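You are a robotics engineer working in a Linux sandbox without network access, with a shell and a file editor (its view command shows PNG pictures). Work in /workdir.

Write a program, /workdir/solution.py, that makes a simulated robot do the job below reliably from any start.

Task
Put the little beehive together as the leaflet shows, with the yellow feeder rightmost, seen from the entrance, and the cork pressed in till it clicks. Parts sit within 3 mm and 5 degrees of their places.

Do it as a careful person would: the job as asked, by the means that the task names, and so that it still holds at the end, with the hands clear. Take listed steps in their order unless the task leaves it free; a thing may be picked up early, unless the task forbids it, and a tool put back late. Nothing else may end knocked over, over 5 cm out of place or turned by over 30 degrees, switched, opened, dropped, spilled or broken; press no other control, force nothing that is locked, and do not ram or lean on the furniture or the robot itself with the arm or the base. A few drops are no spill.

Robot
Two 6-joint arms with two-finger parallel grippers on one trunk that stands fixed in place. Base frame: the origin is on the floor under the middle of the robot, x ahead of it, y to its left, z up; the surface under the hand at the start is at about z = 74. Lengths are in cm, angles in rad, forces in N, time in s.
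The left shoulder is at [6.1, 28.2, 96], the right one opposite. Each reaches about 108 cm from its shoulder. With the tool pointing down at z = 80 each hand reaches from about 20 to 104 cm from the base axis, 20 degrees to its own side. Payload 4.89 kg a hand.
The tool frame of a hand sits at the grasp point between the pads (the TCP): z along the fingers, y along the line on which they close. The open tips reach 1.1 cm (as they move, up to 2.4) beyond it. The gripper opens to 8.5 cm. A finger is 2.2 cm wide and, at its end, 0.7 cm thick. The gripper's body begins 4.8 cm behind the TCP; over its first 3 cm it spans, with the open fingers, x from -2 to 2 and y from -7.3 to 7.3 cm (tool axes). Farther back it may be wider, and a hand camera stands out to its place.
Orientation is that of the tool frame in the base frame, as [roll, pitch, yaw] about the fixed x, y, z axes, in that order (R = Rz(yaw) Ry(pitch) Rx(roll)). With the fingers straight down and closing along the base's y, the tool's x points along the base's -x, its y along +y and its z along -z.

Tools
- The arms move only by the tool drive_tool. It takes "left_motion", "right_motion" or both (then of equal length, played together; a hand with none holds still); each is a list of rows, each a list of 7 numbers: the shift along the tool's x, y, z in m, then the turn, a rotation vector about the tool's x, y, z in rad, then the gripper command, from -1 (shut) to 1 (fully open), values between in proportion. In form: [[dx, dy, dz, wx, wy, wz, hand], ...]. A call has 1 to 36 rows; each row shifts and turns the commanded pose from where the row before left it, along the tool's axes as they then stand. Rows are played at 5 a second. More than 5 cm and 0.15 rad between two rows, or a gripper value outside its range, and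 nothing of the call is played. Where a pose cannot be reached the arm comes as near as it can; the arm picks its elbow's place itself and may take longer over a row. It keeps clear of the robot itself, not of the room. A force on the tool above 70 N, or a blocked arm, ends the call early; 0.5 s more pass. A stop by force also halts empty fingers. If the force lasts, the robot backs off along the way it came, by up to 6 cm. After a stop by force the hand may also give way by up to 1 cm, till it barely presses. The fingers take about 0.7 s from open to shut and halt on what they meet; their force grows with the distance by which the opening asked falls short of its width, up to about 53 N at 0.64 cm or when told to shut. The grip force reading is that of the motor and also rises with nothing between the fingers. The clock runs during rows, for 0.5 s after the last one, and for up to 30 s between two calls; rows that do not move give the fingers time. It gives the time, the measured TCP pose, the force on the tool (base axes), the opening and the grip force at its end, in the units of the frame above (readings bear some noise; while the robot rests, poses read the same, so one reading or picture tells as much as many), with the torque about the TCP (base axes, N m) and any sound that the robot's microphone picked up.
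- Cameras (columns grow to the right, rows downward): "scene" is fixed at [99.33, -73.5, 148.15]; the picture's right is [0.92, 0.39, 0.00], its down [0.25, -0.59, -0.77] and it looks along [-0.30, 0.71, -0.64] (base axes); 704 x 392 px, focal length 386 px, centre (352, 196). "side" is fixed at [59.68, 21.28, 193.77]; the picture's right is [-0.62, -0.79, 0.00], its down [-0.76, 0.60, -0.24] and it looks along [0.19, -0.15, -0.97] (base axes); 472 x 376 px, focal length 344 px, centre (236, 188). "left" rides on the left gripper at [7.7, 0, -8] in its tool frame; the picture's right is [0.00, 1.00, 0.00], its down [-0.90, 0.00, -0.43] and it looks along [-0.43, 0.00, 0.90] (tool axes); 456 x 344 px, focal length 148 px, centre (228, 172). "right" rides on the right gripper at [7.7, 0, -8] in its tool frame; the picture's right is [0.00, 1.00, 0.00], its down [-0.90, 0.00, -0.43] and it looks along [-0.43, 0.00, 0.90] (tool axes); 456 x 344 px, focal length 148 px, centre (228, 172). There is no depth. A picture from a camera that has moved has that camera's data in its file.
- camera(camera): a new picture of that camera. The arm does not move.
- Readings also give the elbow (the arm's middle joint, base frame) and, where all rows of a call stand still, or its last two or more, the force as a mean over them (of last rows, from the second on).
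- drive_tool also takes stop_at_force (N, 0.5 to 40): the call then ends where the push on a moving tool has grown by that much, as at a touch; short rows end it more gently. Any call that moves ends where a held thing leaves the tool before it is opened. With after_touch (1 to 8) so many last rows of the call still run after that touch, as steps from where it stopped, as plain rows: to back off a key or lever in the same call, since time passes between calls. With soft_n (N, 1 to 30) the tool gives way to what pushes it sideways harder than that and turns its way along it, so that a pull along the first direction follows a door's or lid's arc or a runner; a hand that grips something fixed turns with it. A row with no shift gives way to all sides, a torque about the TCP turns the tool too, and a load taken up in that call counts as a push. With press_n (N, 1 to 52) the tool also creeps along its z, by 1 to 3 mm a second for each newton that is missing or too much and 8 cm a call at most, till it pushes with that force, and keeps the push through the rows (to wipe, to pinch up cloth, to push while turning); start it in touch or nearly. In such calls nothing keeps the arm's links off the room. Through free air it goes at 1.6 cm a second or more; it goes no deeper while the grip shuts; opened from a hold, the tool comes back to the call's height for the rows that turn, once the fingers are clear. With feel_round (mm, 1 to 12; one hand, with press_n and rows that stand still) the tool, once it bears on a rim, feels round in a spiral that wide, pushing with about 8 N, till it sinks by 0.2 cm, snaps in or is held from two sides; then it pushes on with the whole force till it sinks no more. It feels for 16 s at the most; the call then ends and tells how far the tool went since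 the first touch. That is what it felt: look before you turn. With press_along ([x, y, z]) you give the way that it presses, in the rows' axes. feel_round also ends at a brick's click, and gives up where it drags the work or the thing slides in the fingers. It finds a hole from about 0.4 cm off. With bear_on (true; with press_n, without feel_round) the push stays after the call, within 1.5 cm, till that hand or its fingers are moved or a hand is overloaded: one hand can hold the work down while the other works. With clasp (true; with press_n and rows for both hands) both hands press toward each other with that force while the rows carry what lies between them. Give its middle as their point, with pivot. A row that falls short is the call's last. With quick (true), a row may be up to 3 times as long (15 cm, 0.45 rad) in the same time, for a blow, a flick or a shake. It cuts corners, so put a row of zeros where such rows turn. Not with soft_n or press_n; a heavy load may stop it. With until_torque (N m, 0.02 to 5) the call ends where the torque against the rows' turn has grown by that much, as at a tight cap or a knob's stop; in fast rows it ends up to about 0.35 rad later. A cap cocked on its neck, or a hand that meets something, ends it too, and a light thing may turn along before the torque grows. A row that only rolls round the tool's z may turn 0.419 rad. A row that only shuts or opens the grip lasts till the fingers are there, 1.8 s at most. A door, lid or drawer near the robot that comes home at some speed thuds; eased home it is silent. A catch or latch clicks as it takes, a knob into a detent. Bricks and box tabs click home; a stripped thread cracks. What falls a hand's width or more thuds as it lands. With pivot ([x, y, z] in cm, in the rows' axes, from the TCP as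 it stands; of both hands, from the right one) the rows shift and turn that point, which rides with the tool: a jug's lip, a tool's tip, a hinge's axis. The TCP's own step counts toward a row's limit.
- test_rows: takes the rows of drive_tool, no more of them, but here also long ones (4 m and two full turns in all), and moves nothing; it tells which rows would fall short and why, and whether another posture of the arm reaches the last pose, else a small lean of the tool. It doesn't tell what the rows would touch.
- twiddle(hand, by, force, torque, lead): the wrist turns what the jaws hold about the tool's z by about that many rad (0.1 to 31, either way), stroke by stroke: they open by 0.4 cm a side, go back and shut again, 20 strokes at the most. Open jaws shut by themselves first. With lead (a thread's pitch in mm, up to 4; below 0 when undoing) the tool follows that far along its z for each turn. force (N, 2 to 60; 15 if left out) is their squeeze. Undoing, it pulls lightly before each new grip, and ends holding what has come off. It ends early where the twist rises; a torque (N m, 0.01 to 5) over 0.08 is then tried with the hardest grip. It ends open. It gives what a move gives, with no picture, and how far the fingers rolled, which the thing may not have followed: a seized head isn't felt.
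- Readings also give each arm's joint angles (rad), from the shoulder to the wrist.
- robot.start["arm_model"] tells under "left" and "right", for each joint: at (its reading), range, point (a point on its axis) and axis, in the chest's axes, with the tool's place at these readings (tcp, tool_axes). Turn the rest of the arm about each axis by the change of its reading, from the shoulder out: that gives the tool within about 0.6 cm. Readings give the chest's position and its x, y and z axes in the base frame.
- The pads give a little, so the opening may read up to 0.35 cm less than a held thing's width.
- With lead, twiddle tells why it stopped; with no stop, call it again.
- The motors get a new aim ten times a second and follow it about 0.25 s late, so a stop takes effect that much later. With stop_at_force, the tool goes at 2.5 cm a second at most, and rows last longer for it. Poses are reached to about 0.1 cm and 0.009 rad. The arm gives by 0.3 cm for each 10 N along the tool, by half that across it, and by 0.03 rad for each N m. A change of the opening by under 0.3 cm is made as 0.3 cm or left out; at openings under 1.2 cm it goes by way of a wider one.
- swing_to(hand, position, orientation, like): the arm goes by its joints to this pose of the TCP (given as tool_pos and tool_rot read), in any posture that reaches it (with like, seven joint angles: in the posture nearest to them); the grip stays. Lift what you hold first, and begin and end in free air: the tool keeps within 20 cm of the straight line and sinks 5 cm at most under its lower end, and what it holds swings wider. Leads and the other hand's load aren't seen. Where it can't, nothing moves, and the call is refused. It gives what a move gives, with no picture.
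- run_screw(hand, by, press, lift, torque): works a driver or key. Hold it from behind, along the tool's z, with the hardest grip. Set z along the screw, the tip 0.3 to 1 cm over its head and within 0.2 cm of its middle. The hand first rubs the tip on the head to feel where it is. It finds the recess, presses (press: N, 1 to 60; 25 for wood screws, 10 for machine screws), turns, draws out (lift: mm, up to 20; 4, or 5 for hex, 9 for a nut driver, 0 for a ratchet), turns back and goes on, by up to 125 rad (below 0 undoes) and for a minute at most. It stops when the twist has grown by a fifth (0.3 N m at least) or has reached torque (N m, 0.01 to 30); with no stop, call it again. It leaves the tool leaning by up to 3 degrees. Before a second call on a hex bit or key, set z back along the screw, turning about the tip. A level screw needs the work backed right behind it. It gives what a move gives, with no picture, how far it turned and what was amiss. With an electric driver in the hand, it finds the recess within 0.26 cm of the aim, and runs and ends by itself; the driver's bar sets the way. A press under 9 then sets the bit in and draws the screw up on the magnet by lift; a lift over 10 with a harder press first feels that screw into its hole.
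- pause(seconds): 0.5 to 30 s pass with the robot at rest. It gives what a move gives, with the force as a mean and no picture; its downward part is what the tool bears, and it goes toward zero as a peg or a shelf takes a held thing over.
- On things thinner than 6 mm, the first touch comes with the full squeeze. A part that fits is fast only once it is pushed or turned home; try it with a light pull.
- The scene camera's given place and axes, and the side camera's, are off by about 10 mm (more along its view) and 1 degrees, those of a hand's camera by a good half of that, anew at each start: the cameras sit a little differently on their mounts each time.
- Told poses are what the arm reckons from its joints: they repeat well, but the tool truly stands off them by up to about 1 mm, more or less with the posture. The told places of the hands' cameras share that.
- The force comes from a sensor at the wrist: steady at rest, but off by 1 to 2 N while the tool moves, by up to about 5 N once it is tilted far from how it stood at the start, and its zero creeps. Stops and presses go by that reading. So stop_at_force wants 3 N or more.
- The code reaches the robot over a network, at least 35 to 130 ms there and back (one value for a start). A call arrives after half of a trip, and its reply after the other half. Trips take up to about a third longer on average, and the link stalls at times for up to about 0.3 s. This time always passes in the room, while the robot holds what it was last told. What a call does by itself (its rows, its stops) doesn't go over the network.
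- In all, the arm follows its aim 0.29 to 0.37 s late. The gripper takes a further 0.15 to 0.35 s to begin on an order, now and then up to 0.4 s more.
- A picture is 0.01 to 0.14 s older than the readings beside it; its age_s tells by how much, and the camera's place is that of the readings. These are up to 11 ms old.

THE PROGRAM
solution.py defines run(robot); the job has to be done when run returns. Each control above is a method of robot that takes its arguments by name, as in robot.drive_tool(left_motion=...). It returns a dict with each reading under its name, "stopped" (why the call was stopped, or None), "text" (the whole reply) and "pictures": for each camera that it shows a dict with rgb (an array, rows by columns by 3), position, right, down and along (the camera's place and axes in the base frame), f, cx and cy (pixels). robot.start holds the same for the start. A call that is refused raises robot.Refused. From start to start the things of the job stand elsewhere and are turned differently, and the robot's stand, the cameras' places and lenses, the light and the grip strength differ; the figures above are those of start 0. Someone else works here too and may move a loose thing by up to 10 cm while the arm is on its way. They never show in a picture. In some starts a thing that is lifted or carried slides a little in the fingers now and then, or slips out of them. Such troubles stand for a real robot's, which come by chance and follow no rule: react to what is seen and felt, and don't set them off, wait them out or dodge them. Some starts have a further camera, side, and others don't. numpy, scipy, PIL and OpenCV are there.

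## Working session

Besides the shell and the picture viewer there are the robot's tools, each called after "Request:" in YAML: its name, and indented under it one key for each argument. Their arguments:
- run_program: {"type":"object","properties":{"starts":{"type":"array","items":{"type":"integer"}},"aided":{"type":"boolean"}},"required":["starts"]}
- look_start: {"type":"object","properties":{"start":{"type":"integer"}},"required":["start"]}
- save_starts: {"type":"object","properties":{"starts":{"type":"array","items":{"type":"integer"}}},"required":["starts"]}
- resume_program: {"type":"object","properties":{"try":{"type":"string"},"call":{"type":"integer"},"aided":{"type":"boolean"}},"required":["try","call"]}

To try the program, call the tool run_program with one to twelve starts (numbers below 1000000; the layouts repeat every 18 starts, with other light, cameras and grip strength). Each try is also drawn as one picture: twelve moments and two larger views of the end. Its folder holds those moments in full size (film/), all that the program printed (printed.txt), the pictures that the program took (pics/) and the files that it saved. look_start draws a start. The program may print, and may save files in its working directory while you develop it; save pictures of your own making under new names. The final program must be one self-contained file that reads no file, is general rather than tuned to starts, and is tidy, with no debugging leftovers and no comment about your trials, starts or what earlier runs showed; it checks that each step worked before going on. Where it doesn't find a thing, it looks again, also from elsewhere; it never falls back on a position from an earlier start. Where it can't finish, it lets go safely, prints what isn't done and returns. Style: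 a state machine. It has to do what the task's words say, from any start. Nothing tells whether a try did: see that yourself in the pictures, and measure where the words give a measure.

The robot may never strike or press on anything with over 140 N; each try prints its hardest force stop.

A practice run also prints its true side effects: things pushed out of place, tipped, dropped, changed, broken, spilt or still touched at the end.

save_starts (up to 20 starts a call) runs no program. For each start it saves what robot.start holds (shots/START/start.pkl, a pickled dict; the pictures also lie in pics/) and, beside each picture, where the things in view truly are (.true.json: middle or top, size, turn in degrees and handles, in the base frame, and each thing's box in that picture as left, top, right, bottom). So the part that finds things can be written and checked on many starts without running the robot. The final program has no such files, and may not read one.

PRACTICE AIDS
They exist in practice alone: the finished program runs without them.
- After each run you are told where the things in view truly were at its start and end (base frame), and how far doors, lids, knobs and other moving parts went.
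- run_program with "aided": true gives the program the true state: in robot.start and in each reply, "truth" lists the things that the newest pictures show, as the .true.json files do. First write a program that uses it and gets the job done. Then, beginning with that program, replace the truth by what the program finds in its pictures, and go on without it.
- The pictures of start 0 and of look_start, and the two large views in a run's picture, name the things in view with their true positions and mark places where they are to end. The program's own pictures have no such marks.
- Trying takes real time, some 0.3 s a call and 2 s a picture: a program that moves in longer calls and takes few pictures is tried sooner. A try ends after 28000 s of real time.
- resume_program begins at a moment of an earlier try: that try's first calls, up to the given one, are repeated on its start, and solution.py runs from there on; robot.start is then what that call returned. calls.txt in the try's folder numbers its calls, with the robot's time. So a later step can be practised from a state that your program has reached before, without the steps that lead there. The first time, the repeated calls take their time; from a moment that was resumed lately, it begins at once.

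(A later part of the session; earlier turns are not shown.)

Request:
run_program:
  starts: [171,172,173,174,175,176,177,178,179,180,181,182]

```text
start 171: the program ran to its end; ended at 830 s after 437 calls; force stops 0; side effects: none; picture: runs/040_start171/film.png
truly, at the start (base frame, cm): hive floor middle [81.1, -0.1, 75.9], turned -93.0 degrees; entrance block middle [68.6, 4.2, 75.0], turned 89.0 degrees; deep hive box middle [101.8, 38.7, 79.8], turned -9.0 degrees; deep frame middle [67.6, 43.2, 80.5], turned -19.0 degrees; deep frame middle [75.7, 40.4, 80.5], turned -19.0 degrees; deep frame middle [79.8, 39.0, 80.5], turned -19.0 degrees; frame feeder middle [71.6, 41.8, 80.5], turned -19.0 degrees; queen excluder middle [75.3, 19.3, 75.5], turned 3.0 degrees; shallow hive box middle [92.9, -30.4, 78.2], turned -93.0 degrees; shallow frame middle [66.5, -41.1, 78.9], turned -3.0 degrees; shallow frame middle [70.8, -41.3, 78.9], turned -3.0 degrees; shallow frame middle [75.1, -41.6, 78.9], turned -3.0 degrees; shallow frame middle [99.2, -13.9, 77.3], turned -86.0 degrees; inner cover middle [104.2, 15.8, 75.5], turned -12.0 degrees; hive roof middle [72.4, -18.7, 76.7], turned 2.0 degrees; cork bung middle [68.1, -4.1, 75.1], turned 52.0 degrees
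truly, at the end (base frame, cm): hive floor middle [81.1, -0.1, 75.9], turned -93.0 degrees; entrance block middle [76.2, 0.1, 76.2], turned 87.0 degrees; deep hive box middle [82.6, -0.2, 83.0], turned -93.0 degrees; deep frame middle [82.9, 5.1, 83.1], turned -93.0 degrees; deep frame middle [82.7, 1.5, 83.1], turned -93.0 degrees; deep frame middle [82.5, -1.9, 83.1], turned -93.0 degrees; frame feeder middle [82.3, -5.5, 83.1], turned -93.0 degrees; queen excluder middle [82.6, -0.1, 89.8], turned -93.0 degrees; shallow hive box middle [82.7, -0.1, 94.9], turned -93.0 degrees; shallow frame middle [83.0, 5.1, 95.0], turned 87.0 degrees; shallow frame middle [82.5, -1.8, 95.0], turned 87.0 degrees; shallow frame middle [82.7, 1.7, 95.0], turned 87.0 degrees; shallow frame middle [82.4, -5.3, 95.0], turned -93.0 degrees; inner cover middle [82.7, -0.1, 100.1], turned 87.0 degrees; hive roof middle [82.6, -0.1, 103.7], turned -93.0 degrees; cork bung middle [82.7, -0.1, 99.9], turned 48.0 degrees
The hive is built.

start 172: the program ran to its end; ended at 1701 s after 678 calls; force stops 0; side effects: none; picture: runs/040_start172/film.png
truly, at the start (base frame, cm): hive floor middle [79.0, 0.3, 75.9], turned -92.0 degrees; entrance block middle [65.4, 1.9, 75.0], turned 78.0 degrees; deep hive box middle [96.2, 40.9, 79.8], turned 113.0 degrees; deep frame middle [65.6, 37.4, 80.5], turned 2.0 degrees; deep frame middle [74.1, 37.7, 80.5], turned 2.0 degrees; deep frame middle [78.4, 37.9, 80.5], turned 2.0 degrees; frame feeder middle [69.8, 37.5, 80.5], turned 2.0 degrees; queen excluder middle [73.5, 20.7, 75.5], turned 11.0 degrees; shallow hive box middle [98.7, -20.3, 78.2], turned -105.0 degrees; shallow frame middle [65.2, -35.5,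 78.9], turned 2.0 degrees; shallow frame middle [74.2, -46.3, 77.3], turned -82.0 degrees; shallow frame middle [88.9, -41.0, 77.3], turned -139.0 degrees; shallow frame middle [78.1, -35.1, 78.9], turned 2.0 degrees; inner cover middle [98.6, 19.5, 75.5], turned -9.0 degrees; hive roof middle [74.5, -19.5, 76.7], turned 0.0 degrees; cork bung middle [102.0, -4.4, 75.1], turned 71.0 degrees
truly, at the end (base frame, cm): hive floor middle [72.0, 1.7, 75.9], turned 179.0 degrees; entrance block middle [71.9, 6.5, 76.2], turned 179.0 degrees; deep hive box middle [72.0, 0.2, 83.0], turned -1.0 degrees; deep frame middle [77.4, 0.2, 83.1], turned -1.0 degrees; deep frame middle [70.3, 0.3, 83.1], turned 0.0 degrees; deep frame middle [73.9, 0.3, 83.1], turned -1.0 degrees; frame feeder middle [66.9, 0.3, 83.1], turned 0.0 degrees; queen excluder middle [72.0, 0.2, 89.8], turned 0.0 degrees; shallow hive box middle [72.1, 0.2, 94.9], turned 0.0 degrees; shallow frame middle [73.9, 0.3, 95.0], turned 0.0 degrees; shallow frame middle [70.4, 0.2, 95.0], turned 0.0 degrees; shallow frame middle [66.9, 0.2, 95.0], turned 180.0 degrees; shallow frame middle [77.4, 0.3, 95.0], turned 0.0 degrees; inner cover middle [72.1, 0.2, 100.1], turned 0.0 degrees; hive roof middle [72.0, 0.2, 103.7], turned 0.0 degrees; cork bung middle [72.1, 0.2, 99.9], turned 81.0 degrees
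The hive is built.

start 173: the program ran to its end; ended at 707 s after 384 calls; force stops 0; side effects: none; picture: runs/040_start173/film.png
truly, at the start (base frame, cm): hive floor middle [83.5, 10.0, 75.9], turned -90.0 degrees; entrance block middle [69.7, 16.6, 75.0], turned 122.0 degrees; deep hive box middle [95.3, 52.5, 79.8], turned 10.0 degrees; deep frame middle [67.0, 48.3, 80.5], turned -6.0 degrees; deep frame middle [75.5, 47.4, 80.5], turned -6.0 degrees; deep frame middle [79.8, 47.0, 80.5], turned -6.0 degrees; frame feeder middle [71.3, 47.9, 80.5], turned -6.0 degrees; queen excluder middle [72.9, 30.9, 75.5], turned -2.0 degrees; shallow hive box middle [96.1, -30.3, 78.2], turned 125.0 degrees; shallow frame middle [67.4, -25.2, 78.9], turned 3.0 degrees; shallow frame middle [62.4, -23.4, 77.3], turned 3.0 degrees; shallow frame middle [74.7, -36.4, 77.3], turned -108.0 degrees; shallow frame middle [96.7, 2.8, 77.3], turned 9.0 degrees; inner cover middle [98.6, 30.6, 75.5], turned -161.0 degrees; hive roof middle [77.2, -8.6, 76.7], turned 2.0 degrees; cork bung middle [66.8, 4.2, 75.1], turned 27.0 degrees
truly, at the end (base frame, cm): hive floor middle [83.5, 10.0, 75.9], turned -90.0 degrees; entrance block middle [78.6, 10.0, 76.2], turned 90.0 degrees; deep hive box middle [85.1, 9.9, 83.0], turned -90.0 degrees; deep frame middle [85.0, 15.2, 83.1], turned -90.0 degrees; deep frame middle [85.2, 11.7, 83.1], turned -90.0 degrees; deep frame middle [85.2, 8.2, 83.1], turned -90.0 degrees; frame feeder middle [85.2, 4.7, 83.1], turned -90.0 degrees; queen excluder middle [85.1, 9.9, 89.8], turned -90.0 degrees; shallow hive box middle [85.2, 9.9, 94.9], turned 90.0 degrees; shallow frame middle [85.2, 11.6, 95.0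], turned 90.0 degrees; shallow frame middle [85.2, 15.2, 95.0], turned 90.0 degrees; shallow frame middle [85.2, 8.1, 95.0], turned -90.0 degrees; shallow frame middle [85.2, 4.6, 95.0], turned -90.0 degrees; inner cover middle [85.2, 9.9, 100.1], turned -90.0 degrees; hive roof middle [85.2, 10.0, 103.7], turned -90.0 degrees; cork bung middle [85.2, 9.9, 99.9], turned 27.0 degrees
The hive is built.

start 174: the program ran to its end; ended at 1258 s after 583 calls; force stops 0; side effects: none; picture: runs/040_start174/film.png
truly, at the start (base frame, cm): hive floor middle [83.5, 10.0, 75.9], turned -90.0 degrees; entrance block middle [66.6, 3.0, 75.0], turned -8.0 degrees; deep hive box middle [100.3, 56.1, 79.8], turned -31.0 degrees; deep frame middle [66.8, 48.6, 80.5], turned 19.0 degrees; deep frame middle [74.9, 51.4, 80.5], turned 19.0 degrees; deep frame middle [79.0, 52.7, 80.5], turned 19.0 degrees; frame feeder middle [70.8, 50.0, 80.5], turned 19.0 degrees; queen excluder middle [73.3, 29.4, 75.5], turned -1.0 degrees; shallow hive box middle [98.5, -33.8, 78.2], turned -177.0 degrees; shallow frame middle [91.0, -10.8, 77.3], turned -92.0 degrees; shallow frame middle [75.5, -31.4, 78.9], turned 16.0 degrees; shallow frame middle [61.8, -25.1, 77.3], turned 177.0 degrees; shallow frame middle [83.7, -29.0, 78.9], turned 16.0 degrees; inner cover middle [93.6, 31.4, 75.5], turned 85.0 degrees; hive roof middle [73.3, -9.3, 76.7], turned 0.0 degrees; cork bung middle [96.3, 8.0, 75.1], turned -69.0 degrees
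truly, at the end (base frame, cm): hive floor middle [83.5, 10.0, 75.9], turned -90.0 degrees; entrance block middle [78.6, 10.1, 76.2], turned -90.0 degrees; deep hive box middle [85.0, 10.1, 83.0], turned -90.0 degrees; deep frame middle [85.1, 15.4, 83.1], turned -90.0 degrees; deep frame middle [84.9, 8.4, 83.1], turned 90.0 degrees; deep frame middle [85.1, 12.0, 83.1], turned 90.0 degrees; frame feeder middle [85.1, 4.8, 83.1], turned 89.0 degrees; queen excluder middle [85.1, 10.1, 89.8], turned -90.0 degrees; shallow hive box middle [85.2, 10.1, 94.9], turned -90.0 degrees; shallow frame middle [85.2, 4.9, 95.0], turned -90.0 degrees; shallow frame middle [85.1, 11.9, 95.0], turned 90.0 degrees; shallow frame middle [85.3, 15.4, 95.0], turned -90.0 degrees; shallow frame middle [85.2, 8.3, 95.0], turned 90.0 degrees; inner cover middle [85.2, 10.1, 100.1], turned 90.0 degrees; hive roof middle [85.1, 10.1, 103.7], turned 90.0 degrees; cork bung middle [85.2, 10.1, 99.9], turned -92.0 degrees
The hive is built.

start 175: the program ran to its end; ended at 781 s after 431 calls; force stops 0; side effects: none; picture: runs/040_start175/film.png
truly, at the start (base frame, cm): hive floor middle [83.0, 5.8, 75.9], turned -94.0 degrees; entrance block middle [67.3, 2.4, 75.0], turned 64.0 degrees; deep hive box middle [101.7, 36.1, 79.8], turned -89.0 degrees; deep frame middle [65.7, 43.9, 80.5], turned -10.0 degrees; deep frame middle [74.2, 42.4, 80.5], turned -10.0 degrees; deep frame middle [78.4, 41.6, 80.5], turned -10.0 degrees; frame feeder middle [69.9, 43.1, 80.5], turned -10.0 degrees; queen excluder middle [72.8, 24.7, 75.5], turned 0.0 degrees; shallow hive box middle [97.0, -18.0, 78.2], turned -120.0 degrees; shallow frame middle [93.1,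 -40.1, 77.3], turned 81.0 degrees; shallow frame middle [68.9, -32.3, 78.9], turned 0.0 degrees; shallow frame middle [73.2, -32.3, 78.9], turned 0.0 degrees; shallow frame middle [85.1, -33.8, 77.3], turned -106.0 degrees; inner cover middle [105.3, 16.5, 75.5], turned -10.0 degrees; hive roof middle [74.2, -15.4, 76.7], turned -7.0 degrees; cork bung middle [66.9, 10.3, 75.1], turned 73.0 degrees
truly, at the end (base frame, cm): hive floor middle [81.5, 4.0, 75.9], turned 90.0 degrees; entrance block middle [86.4, 4.1, 76.2], turned 89.0 degrees; deep hive box middle [80.0, 4.0, 83.0], turned -90.0 degrees; deep frame middle [80.1, -1.2, 83.1], turned -90.0 degrees; deep frame middle [79.9, 2.2, 83.1], turned -90.0 degrees; deep frame middle [80.1, 5.8, 83.1], turned -90.0 degrees; frame feeder middle [80.0, 9.3, 83.1], turned -90.0 degrees; queen excluder middle [80.1, 4.0, 89.8], turned -90.0 degrees; shallow hive box middle [80.2, 4.0, 94.9], turned -90.0 degrees; shallow frame middle [80.1, 2.2, 95.0], turned 89.0 degrees; shallow frame middle [80.1, 5.7, 95.0], turned 90.0 degrees; shallow frame middle [80.2, 9.3, 95.0], turned -90.0 degrees; shallow frame middle [80.0, -1.2, 95.0], turned -91.0 degrees; inner cover middle [80.2, 4.0, 100.1], turned -91.0 degrees; hive roof middle [80.2, 4.1, 103.7], turned -91.0 degrees; cork bung middle [80.2, 4.0, 99.9], turned 73.0 degrees
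The hive is built.

start 176: the program ran to its end; ended at 811 s after 440 calls; force stops 0; side effects: none; picture: runs/040_start176/film.png
truly, at the start (base frame, cm): hive floor middle [83.5, 0.0, 75.9], turned -90.0 degrees; entrance block middle [64.4, -5.2, 75.0], turned 108.0 degrees; deep hive box middle [98.6, 23.9, 79.8], turned -10.0 degrees; deep frame middle [71.0, 35.0, 80.5], turned 7.0 degrees; deep frame middle [79.6, 36.1, 80.5], turned 7.0 degrees; deep frame middle [83.8, 36.6, 80.5], turned 7.0 degrees; frame feeder middle [75.3, 35.5, 80.5], turned 7.0 degrees; queen excluder middle [76.2, 18.7, 75.5], turned 2.0 degrees; shallow hive box middle [100.0, -20.7, 78.2], turned 86.0 degrees; shallow frame middle [68.4, -35.5, 78.9], turned -14.0 degrees; shallow frame middle [62.3, -34.3, 77.3], turned -174.0 degrees; shallow frame middle [84.4, -46.2, 77.3], turned 6.0 degrees; shallow frame middle [95.9, -43.1, 77.3], turned 108.0 degrees; inner cover middle [100.5, 1.2, 75.5], turned -90.0 degrees; hive roof middle [73.6, -18.5, 76.7], turned 1.0 degrees; cork bung middle [69.1, 5.7, 75.1], turned 31.0 degrees
truly, at the end (base frame, cm): hive floor middle [74.0, -0.5, 75.9], turned -180.0 degrees; entrance block middle [74.0, 4.3, 76.2], turned 0.0 degrees; deep hive box middle [74.0, -2.0, 83.0], turned 0.0 degrees; deep frame middle [72.2, -2.0, 83.1], turned 0.0 degrees; deep frame middle [79.3, -2.0, 83.1], turned 0.0 degrees; deep frame middle [75.8, -1.9, 83.1], turned 0.0 degrees; frame feeder middle [68.8, -2.0, 83.1], turned 0.0 degrees; queen excluder middle [74.0, -2.1, 89.8], turned 0.0 degrees; shallow hive box middle [74.0, -2.1, 94.9], turned -180.0 degrees; shallow frame middle [79.2, -2.0, 95.0],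 turned 0.0 degrees; shallow frame middle [72.3, -2.1, 95.0], turned -180.0 degrees; shallow frame middle [68.8, -2.1, 95.0], turned 0.0 degrees; shallow frame middle [75.8, -2.0, 95.0], turned -180.0 degrees; inner cover middle [74.0, -2.0, 100.1], turned -180.0 degrees; hive roof middle [74.0, -2.0, 103.7], turned 0.0 degrees; cork bung middle [74.0, -2.0, 99.9], turned 31.0 degrees
The hive is built.

start 177: the program ran to its end; ended at 819 s after 445 calls; force stops 0; side effects: none; picture: runs/040_start177/film.png
truly, at the start (base frame, cm): hive floor middle [86.9, -0.3, 75.9], turned -170.0 degrees; entrance block middle [73.0, 5.7, 75.0], turned 61.0 degrees; deep hive box middle [107.6, 41.8, 79.8], turned 30.0 degrees; deep frame middle [68.3, 38.7, 80.5], turned -19.0 degrees; deep frame middle [76.4, 35.9, 80.5], turned -19.0 degrees; deep frame middle [80.5, 34.5, 80.5], turned -19.0 degrees; frame feeder middle [72.4, 37.3, 80.5], turned -19.0 degrees; queen excluder middle [72.0, 18.4, 75.5], turned -1.0 degrees; shallow hive box middle [94.1, -45.6, 78.2], turned 104.0 degrees; shallow frame middle [66.8, -36.5, 78.9], turned 0.0 degrees; shallow frame middle [74.2, -46.5, 77.3], turned 107.0 degrees; shallow frame middle [99.0, -20.8, 77.3], turned 121.0 degrees; shallow frame middle [79.7, -36.5, 78.9], turned 0.0 degrees; inner cover middle [96.3, 19.6, 75.5], turned 8.0 degrees; hive roof middle [74.5, -19.5, 76.7], turned 0.0 degrees; cork bung middle [65.7, -0.2, 75.1], turned -93.0 degrees
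truly, at the end (base frame, cm): hive floor middle [78.5, 0.3, 75.9], turned -90.0 degrees; entrance block middle [73.6, 0.3, 76.2], turned 90.0 degrees; deep hive box middle [80.0, 0.4, 83.0], turned 90.0 degrees; deep frame middle [80.0, 5.6, 83.1], turned -90.0 degrees; deep frame middle [80.0, 2.1, 83.1], turned -90.0 degrees; deep frame middle [80.1, -1.3, 83.1], turned -90.0 degrees; frame feeder middle [80.1, -4.8, 83.1], turned -90.0 degrees; queen excluder middle [79.9, 0.3, 89.8], turned -90.0 degrees; shallow hive box middle [79.9, 0.3, 94.9], turned 90.0 degrees; shallow frame middle [79.9, -1.4, 95.0], turned 90.0 degrees; shallow frame middle [79.8, 2.0, 95.0], turned 91.0 degrees; shallow frame middle [79.8, 5.5, 95.0], turned 90.0 degrees; shallow frame middle [79.9, -4.9, 95.0], turned 90.0 degrees; inner cover middle [79.9, 0.3, 100.1], turned -90.0 degrees; hive roof middle [80.0, 0.3, 103.7], turned -90.0 degrees; cork bung middle [79.9, 0.3, 99.9], turned -94.0 degrees
The hive is built.

start 178: the program ran to its end; ended at 694 s after 392 calls; force stops 0; side effects: none; picture: runs/040_start178/film.png
truly, at the start (base frame, cm): hive floor middle [87.0, -4.2, 75.9], turned -91.0 degrees; entrance block middle [70.0, -7.3, 75.0], turned 17.0 degrees; deep hive box middle [99.2, 31.6, 79.8], turned 171.0 degrees; deep frame middle [66.4, 34.8, 80.5], turned -14.0 degrees; deep frame middle [74.8, 32.8, 80.5], turned -14.0 degrees; deep frame middle [79.0, 31.8, 80.5], turned -14.0 degrees; frame feeder middle [70.6, 33.8, 80.5], turned -14.0 degrees; queen excluder middle [72.7, 14.4, 75.5], turned 8.0 degrees; shallow hive box middle [96.0, -50.6, 78.2], turned -102.0 degrees; shallow frame middle [66.3, -47.6,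 78.9], turned 9.0 degrees; shallow frame middle [70.5, -46.9, 78.9], turned 9.0 degrees; shallow frame middle [96.1, -23.4, 77.3], turned -178.0 degrees; shallow frame middle [79.0, -45.5, 78.9], turned 9.0 degrees; inner cover middle [94.0, 14.0, 75.5], turned 0.0 degrees; hive roof middle [76.8, -25.0, 76.7], turned 5.0 degrees; cork bung middle [70.0, -2.2, 75.1], turned 109.0 degrees
truly, at the end (base frame, cm): hive floor middle [87.0, -4.1, 75.9], turned -91.0 degrees; entrance block middle [82.2, -4.1, 76.2], turned 89.0 degrees; deep hive box middle [88.5, -4.1, 83.0], turned 89.0 degrees; deep frame middle [88.6, 1.2, 83.1], turned -91.0 degrees; deep frame middle [88.5, -2.3, 83.1], turned -91.0 degrees; deep frame middle [88.5, -5.8, 83.1], turned -91.0 degrees; frame feeder middle [88.4, -9.3, 83.1], turned -91.0 degrees; queen excluder middle [88.5, -4.1, 89.8], turned -91.0 degrees; shallow hive box middle [88.5, -4.2, 94.9], turned -92.0 degrees; shallow frame middle [88.6, -2.3, 95.0], turned 88.0 degrees; shallow frame middle [88.4, -5.8, 95.0], turned 88.0 degrees; shallow frame middle [88.3, -9.4, 95.0], turned 89.0 degrees; shallow frame middle [88.8, 1.1, 95.0], turned 88.0 degrees; inner cover middle [88.6, -4.1, 100.1], turned 88.0 degrees; hive roof middle [88.5, -4.2, 103.7], turned -92.0 degrees; cork bung middle [88.6, -4.1, 99.9], turned 107.0 degrees
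The hive is built.

start 179: the program ran to its end; ended at 870 s after 457 calls; force stops 0; side effects: none; picture: runs/040_start179/film.png
truly, at the start (base frame, cm): hive floor middle [82.4, -0.4, 75.9], turned -88.0 degrees; entrance block middle [97.9, 6.5, 75.0], turned 64.0 degrees; deep hive box middle [93.7, 41.9, 79.8], turned 19.0 degrees; deep frame middle [65.4, 35.2, 80.5], turned 3.0 degrees; deep frame middle [73.9, 35.7, 80.5], turned 3.0 degrees; deep frame middle [78.2, 36.0, 80.5], turned 3.0 degrees; frame feeder middle [69.7, 35.5, 80.5], turned 3.0 degrees; queen excluder middle [73.0, 19.6, 75.5], turned 3.0 degrees; shallow hive box middle [97.9, -24.5, 78.2], turned -85.0 degrees; shallow frame middle [66.4, -35.4, 78.9], turned -2.0 degrees; shallow frame middle [70.7, -35.6, 78.9], turned -2.0 degrees; shallow frame middle [74.9, -35.8, 78.9], turned -2.0 degrees; shallow frame middle [87.9, -41.7, 77.3], turned 133.0 degrees; inner cover middle [107.3, 19.2, 75.5], turned 4.0 degrees; hive roof middle [77.2, -19.7, 76.7], turned 1.0 degrees; cork bung middle [68.5, -6.2, 75.1], turned -128.0 degrees
truly, at the end (base frame, cm): hive floor middle [74.1, 1.6, 75.9], turned 180.0 degrees; entrance block middle [74.1, 6.5, 76.2], turned 0.0 degrees; deep hive box middle [74.1, 0.1, 83.0], turned -1.0 degrees; deep frame middle [79.4, 0.1, 83.1], turned -1.0 degrees; deep frame middle [72.4, 0.2, 83.1], turned -1.0 degrees; deep frame middle [75.9, 0.1, 83.1], turned -1.0 degrees; frame feeder middle [68.9, 0.1, 83.1], turned -1.0 degrees; queen excluder middle [74.1, 0.2, 89.8], turned -1.0 degrees; shallow hive box middle [74.1, 0.3, 94.9], turned -1.0 degrees; shallow frame middle [75.9, 0.3, 95.0], turned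 -1.0 degrees; shallow frame middle [68.9, 0.3, 95.0], turned -1.0 degrees; shallow frame middle [72.4, 0.2, 95.0], turned -1.0 degrees; shallow frame middle [79.4, 0.2, 95.0], turned 179.0 degrees; inner cover middle [74.1, 0.3, 100.1], turned -1.0 degrees; hive roof middle [74.1, 0.3, 103.7], turned -1.0 degrees; cork bung middle [74.1, 0.3, 99.9], turned -105.0 degrees
The hive is built.

start 180: the program ran to its end; ended at 776 s after 401 calls; force stops 0; side effects: none; picture: runs/040_start180/film.png
truly, at the start (base frame, cm): hive floor middle [81.9, 9.7, 75.9], turned -85.0 degrees; entrance block middle [99.5, 5.3, 75.0], turned 68.0 degrees; deep hive box middle [96.0, 53.5, 79.8], turned 87.0 degrees; deep frame middle [68.6, 49.2, 80.5], turned -8.0 degrees; deep frame middle [77.2, 48.0, 80.5], turned -8.0 degrees; deep frame middle [81.4, 47.4, 80.5], turned -8.0 degrees; frame feeder middle [72.9, 48.6, 80.5], turned -8.0 degrees; queen excluder middle [72.3, 30.8, 75.5], turned 0.0 degrees; shallow hive box middle [94.8, -31.6, 78.2], turned 112.0 degrees; shallow frame middle [67.0, -32.8, 78.9], turned 12.0 degrees; shallow frame middle [71.2, -31.9, 78.9], turned 12.0 degrees; shallow frame middle [75.5, -31.0, 78.9], turned 12.0 degrees; shallow frame middle [95.6, -13.3, 77.3], turned 45.0 degrees; inner cover middle [93.3, 28.4, 75.5], turned -2.0 degrees; hive roof middle [72.4, -13.3, 76.7], turned 5.0 degrees; cork bung middle [89.0, -3.9, 75.1], turned 4.0 degrees
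truly, at the end (base frame, cm): hive floor middle [81.9, 9.7, 75.9], turned -85.0 degrees; entrance block middle [77.0, 9.2, 76.2], turned 95.0 degrees; deep hive box middle [83.5, 9.9, 83.0], turned 95.0 degrees; deep frame middle [83.3, 11.6, 83.1], turned -85.0 degrees; deep frame middle [83.6, 8.1, 83.1], turned -85.0 degrees; deep frame middle [82.9, 15.1, 83.1], turned -85.0 degrees; frame feeder middle [83.9, 4.7, 83.1], turned -84.0 degrees; queen excluder middle [83.4, 9.8, 89.8], turned -84.0 degrees; shallow hive box middle [83.4, 9.8, 94.9], turned 96.0 degrees; shallow frame middle [82.9, 15.0, 95.0], turned 96.0 degrees; shallow frame middle [83.5, 8.1, 95.0], turned 96.0 degrees; shallow frame middle [83.8, 4.6, 95.0], turned 96.0 degrees; shallow frame middle [83.3, 11.6, 95.0], turned 96.0 degrees; inner cover middle [83.4, 9.8, 100.1], turned -84.0 degrees; hive roof middle [83.3, 9.8, 103.7], turned 96.0 degrees; cork bung middle [83.4, 9.8, 99.9], turned 10.0 degrees
The hive is built.

start 181: the program ran to its end; ended at 803 s after 421 calls; force stops 0; side effects: none; picture: runs/040_start181/film.png
truly, at the start (base frame, cm): hive floor middle [84.3, -0.5, 75.9], turned -93.0 degrees; entrance block middle [64.3, -1.4, 75.0], turned -119.0 degrees; deep hive box middle [99.0, 42.8, 79.8], turned -18.0 degrees; deep frame middle [66.4, 41.4, 80.5], turned -8.0 degrees; deep frame middle [74.9, 40.2, 80.5], turned -8.0 degrees; deep frame middle [79.2, 39.6, 80.5], turned -8.0 degrees; frame feeder middle [70.7, 40.8, 80.5], turned -8.0 degrees; queen excluder middle [74.0, 23.7, 75.5], turned -5.0 degrees; shallow hive box middle [96.4, -43.1, 78.2], turned -94.0 degrees; shallow frame middle [64.2, -41.7, 77.3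], turned -5.0 degrees; shallow frame middle [92.1, -19.7, 77.3], turned 28.0 degrees; shallow frame middle [77.1, -40.2, 78.9], turned -12.0 degrees; shallow frame middle [101.3, -9.7, 77.3], turned 168.0 degrees; inner cover middle [96.5, 21.6, 75.5], turned 28.0 degrees; hive roof middle [74.0, -20.8, 76.7], turned 3.0 degrees; cork bung middle [66.5, 12.5, 75.1], turned 102.0 degrees
truly, at the end (base frame, cm): hive floor middle [77.4, 0.3, 75.9], turned 105.0 degrees; entrance block middle [82.2, 1.6, 76.2], turned -75.0 degrees; deep hive box middle [76.0, -0.1, 83.0], turned -74.0 degrees; deep frame middle [77.4, -5.1, 83.1], turned -74.0 degrees; deep frame middle [76.5, -1.8, 83.1], turned -74.0 degrees; deep frame middle [75.5, 1.5, 83.1], turned -74.0 degrees; frame feeder middle [74.6, 4.9, 83.1], turned -74.0 degrees; queen excluder middle [76.0, 0.0, 89.8], turned -74.0 degrees; shallow hive box middle [76.0, 0.0, 94.9], turned -74.0 degrees; shallow frame middle [75.5, 1.7, 95.0], turned 106.0 degrees; shallow frame middle [76.6, -1.7, 95.0], turned 106.0 degrees; shallow frame middle [77.4, -4.9, 95.0], turned -74.0 degrees; shallow frame middle [74.5, 5.0, 95.0], turned 106.0 degrees; inner cover middle [76.0, 0.0, 100.1], turned -74.0 degrees; hive roof middle [76.0, 0.0, 103.7], turned -74.0 degrees; cork bung middle [76.0, 0.0, 99.9], turned 95.0 degrees
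The hive is built.

start 182: the program ran to its end; ended at 786 s after 426 calls; force stops 0; side effects: none; picture: runs/040_start182/film.png
truly, at the start (base frame, cm): hive floor middle [80.5, 5.4, 75.9], turned 84.0 degrees; entrance block middle [63.2, -0.9, 75.0], turned -89.0 degrees; deep hive box middle [101.1, 49.0, 79.8], turned 103.0 degrees; deep frame middle [70.6, 43.7, 80.5], turned -20.0 degrees; deep frame middle [78.7, 40.8, 80.5], turned -20.0 degrees; deep frame middle [82.7, 39.3, 80.5], turned -20.0 degrees; frame feeder middle [74.6, 42.2, 80.5], turned -20.0 degrees; queen excluder middle [73.3, 24.0, 75.5], turned 0.0 degrees; shallow hive box middle [97.1, -35.0, 78.2], turned -151.0 degrees; shallow frame middle [68.1, -31.9, 78.9], turned -10.0 degrees; shallow frame middle [72.4, -32.6, 78.9], turned -10.0 degrees; shallow frame middle [76.6, -33.4, 78.9], turned -10.0 degrees; shallow frame middle [93.2, -16.9, 77.3], turned 144.0 degrees; inner cover middle [105.0, 18.4, 75.5], turned 2.0 degrees; hive roof middle [72.7, -14.8, 76.7], turned 3.0 degrees; cork bung middle [65.0, 12.0, 75.1], turned 175.0 degrees
truly, at the end (base frame, cm): hive floor middle [80.5, 5.4, 75.9], turned 84.0 degrees; entrance block middle [85.4, 4.9, 76.2], turned -96.0 degrees; deep hive box middle [79.1, 5.5, 83.0], turned 84.0 degrees; deep frame middle [79.3, 7.2, 83.1], turned -97.0 degrees; deep frame middle [78.5, 0.2, 83.1], turned -97.0 degrees; deep frame middle [78.9, 3.7, 83.1], turned -96.0 degrees; frame feeder middle [79.6, 10.7, 83.1], turned -97.0 degrees; queen excluder middle [79.0, 5.6, 89.8], turned -96.0 degrees; shallow hive box middle [79.0, 5.6, 94.9], turned -96.0 degrees; shallow frame middle [79.6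, 10.8, 95.0], turned -97.0 degrees; shallow frame middle [79.2, 7.4, 95.0], turned -97.0 degrees; shallow frame middle [78.8, 3.9, 95.0], turned -96.0 degrees; shallow frame middle [78.4, 0.4, 95.0], turned 84.0 degrees; inner cover middle [79.1, 5.7, 100.1], turned 84.0 degrees; hive roof middle [79.0, 5.7, 103.7], turned -96.0 degrees; cork bung middle [79.1, 5.7, 99.9], turned 167.0 degrees
The hive is built.
```

```bash
cd /workdir && cmp solution.py /tmp/final_v3.py && echo same; cat dev/ver.py; ls runs/040_start172 | head; ls runs | grep 040; for n in 171 172 173 174 175 176 177 178 179 180 181 182; do echo -n "$n: "; grep -ci "left the tool\|thud" runs/040_start$n/calls.txt; done; tail -5 runs/040_start172/calls.txt | cut -c1-300
```

```text
same
"""ver.py < pasted end listings ('N: listing' per line): errors of each part from its place"""
import sys,re,numpy as np
Z={'entrance block':76.2,'deep hive box':83.0,'deep frame':83.1,'frame feeder':83.1,'queen excluder':89.8,'shallow hive box':94.9,'shallow frame':95.0,'inner cover':100.1,'hive roof':103.7,'cork bung':99.95,'hive floor':75.9}
ON={'entrance block':'hive floor','deep hive box':'hive floor','deep frame':'deep hive box','frame feeder':'deep hive box','queen excluder':'deep hive box','shallow hive box':'queen excluder','shallow frame':'shallow hive box','inner cover':'shallow hive box','hive roof':'inner cover','cork bung':'inner cover'}
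for line in sys.stdin:
    T=[(m[1].strip(),np.array(eval(m[2])),float(m[3])) for m in re.finditer(r'([a-z ]+) middle (\[.*?\]), turned ([-\d.]+)',line)]
    if not T: continue
    R=lambda a:np.array([[np.cos(a),-np.sin(a)],[np.sin(a),np.cos(a)]])
    _,fc,fy=T[0]; F=R(np.radians(fy)); o=fc[:2]+F@[0,1.5]
    P={n:((o if n=='hive floor' else c[:2]),y) for n,c,y in T}; worst=[0,0,0,0]; side=None
    for n,c,y in T[1:]:
        for k,(so,sy) in enumerate((P[ON[n]],P['hive floor'])):
            sy=fy+(sy-fy+90)%180-90; l=R(np.radians(sy)).T@(c[:2]-so)
            if n=='entrance block': l=l-[0,-6.4]
            if n=='frame feeder': side=l[0]
            if 'frame' in n: l[0]-=min((-5.25,-1.75,1.75,5.25),key=lambda x:abs(x-l[0]))
            worst[k]=max(worst[k],np.linalg.norm(l))
        worst[2]=max(worst[2],abs(c[2]-Z[n]))
        if n!='cork bung': worst[3]=max(worst[3],abs((y-fy+90)%180-90))
    print(line.split(':')[0],len(T),'parts; off support %.2f, off floor %.2f, height %.2f, turn %.0f'%tuple(worst),'feeder x %.1f'%side,'cork',[c[2] for n,c,_ in T if n=='cork bung'])
calls.txt
film
film.png
pics
printed.txt
solution.py
040_start171
040_start172
040_start173
040_start174
040_start175
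040_start176
040_start177
040_start178
040_start179
040_start180
040_start181
040_start182
171: 0
172: 0
173: 0
174: 0
175: 0
176: 0
177: 0
178: 0
179: 0
180: 0
181: 0
182: 0
674 1694.4 s drive_tool
675 1696.2 s drive_tool
676 1696.3 s camera
677 1697.5 s drive_tool
678 1701.1 s drive_tool
```

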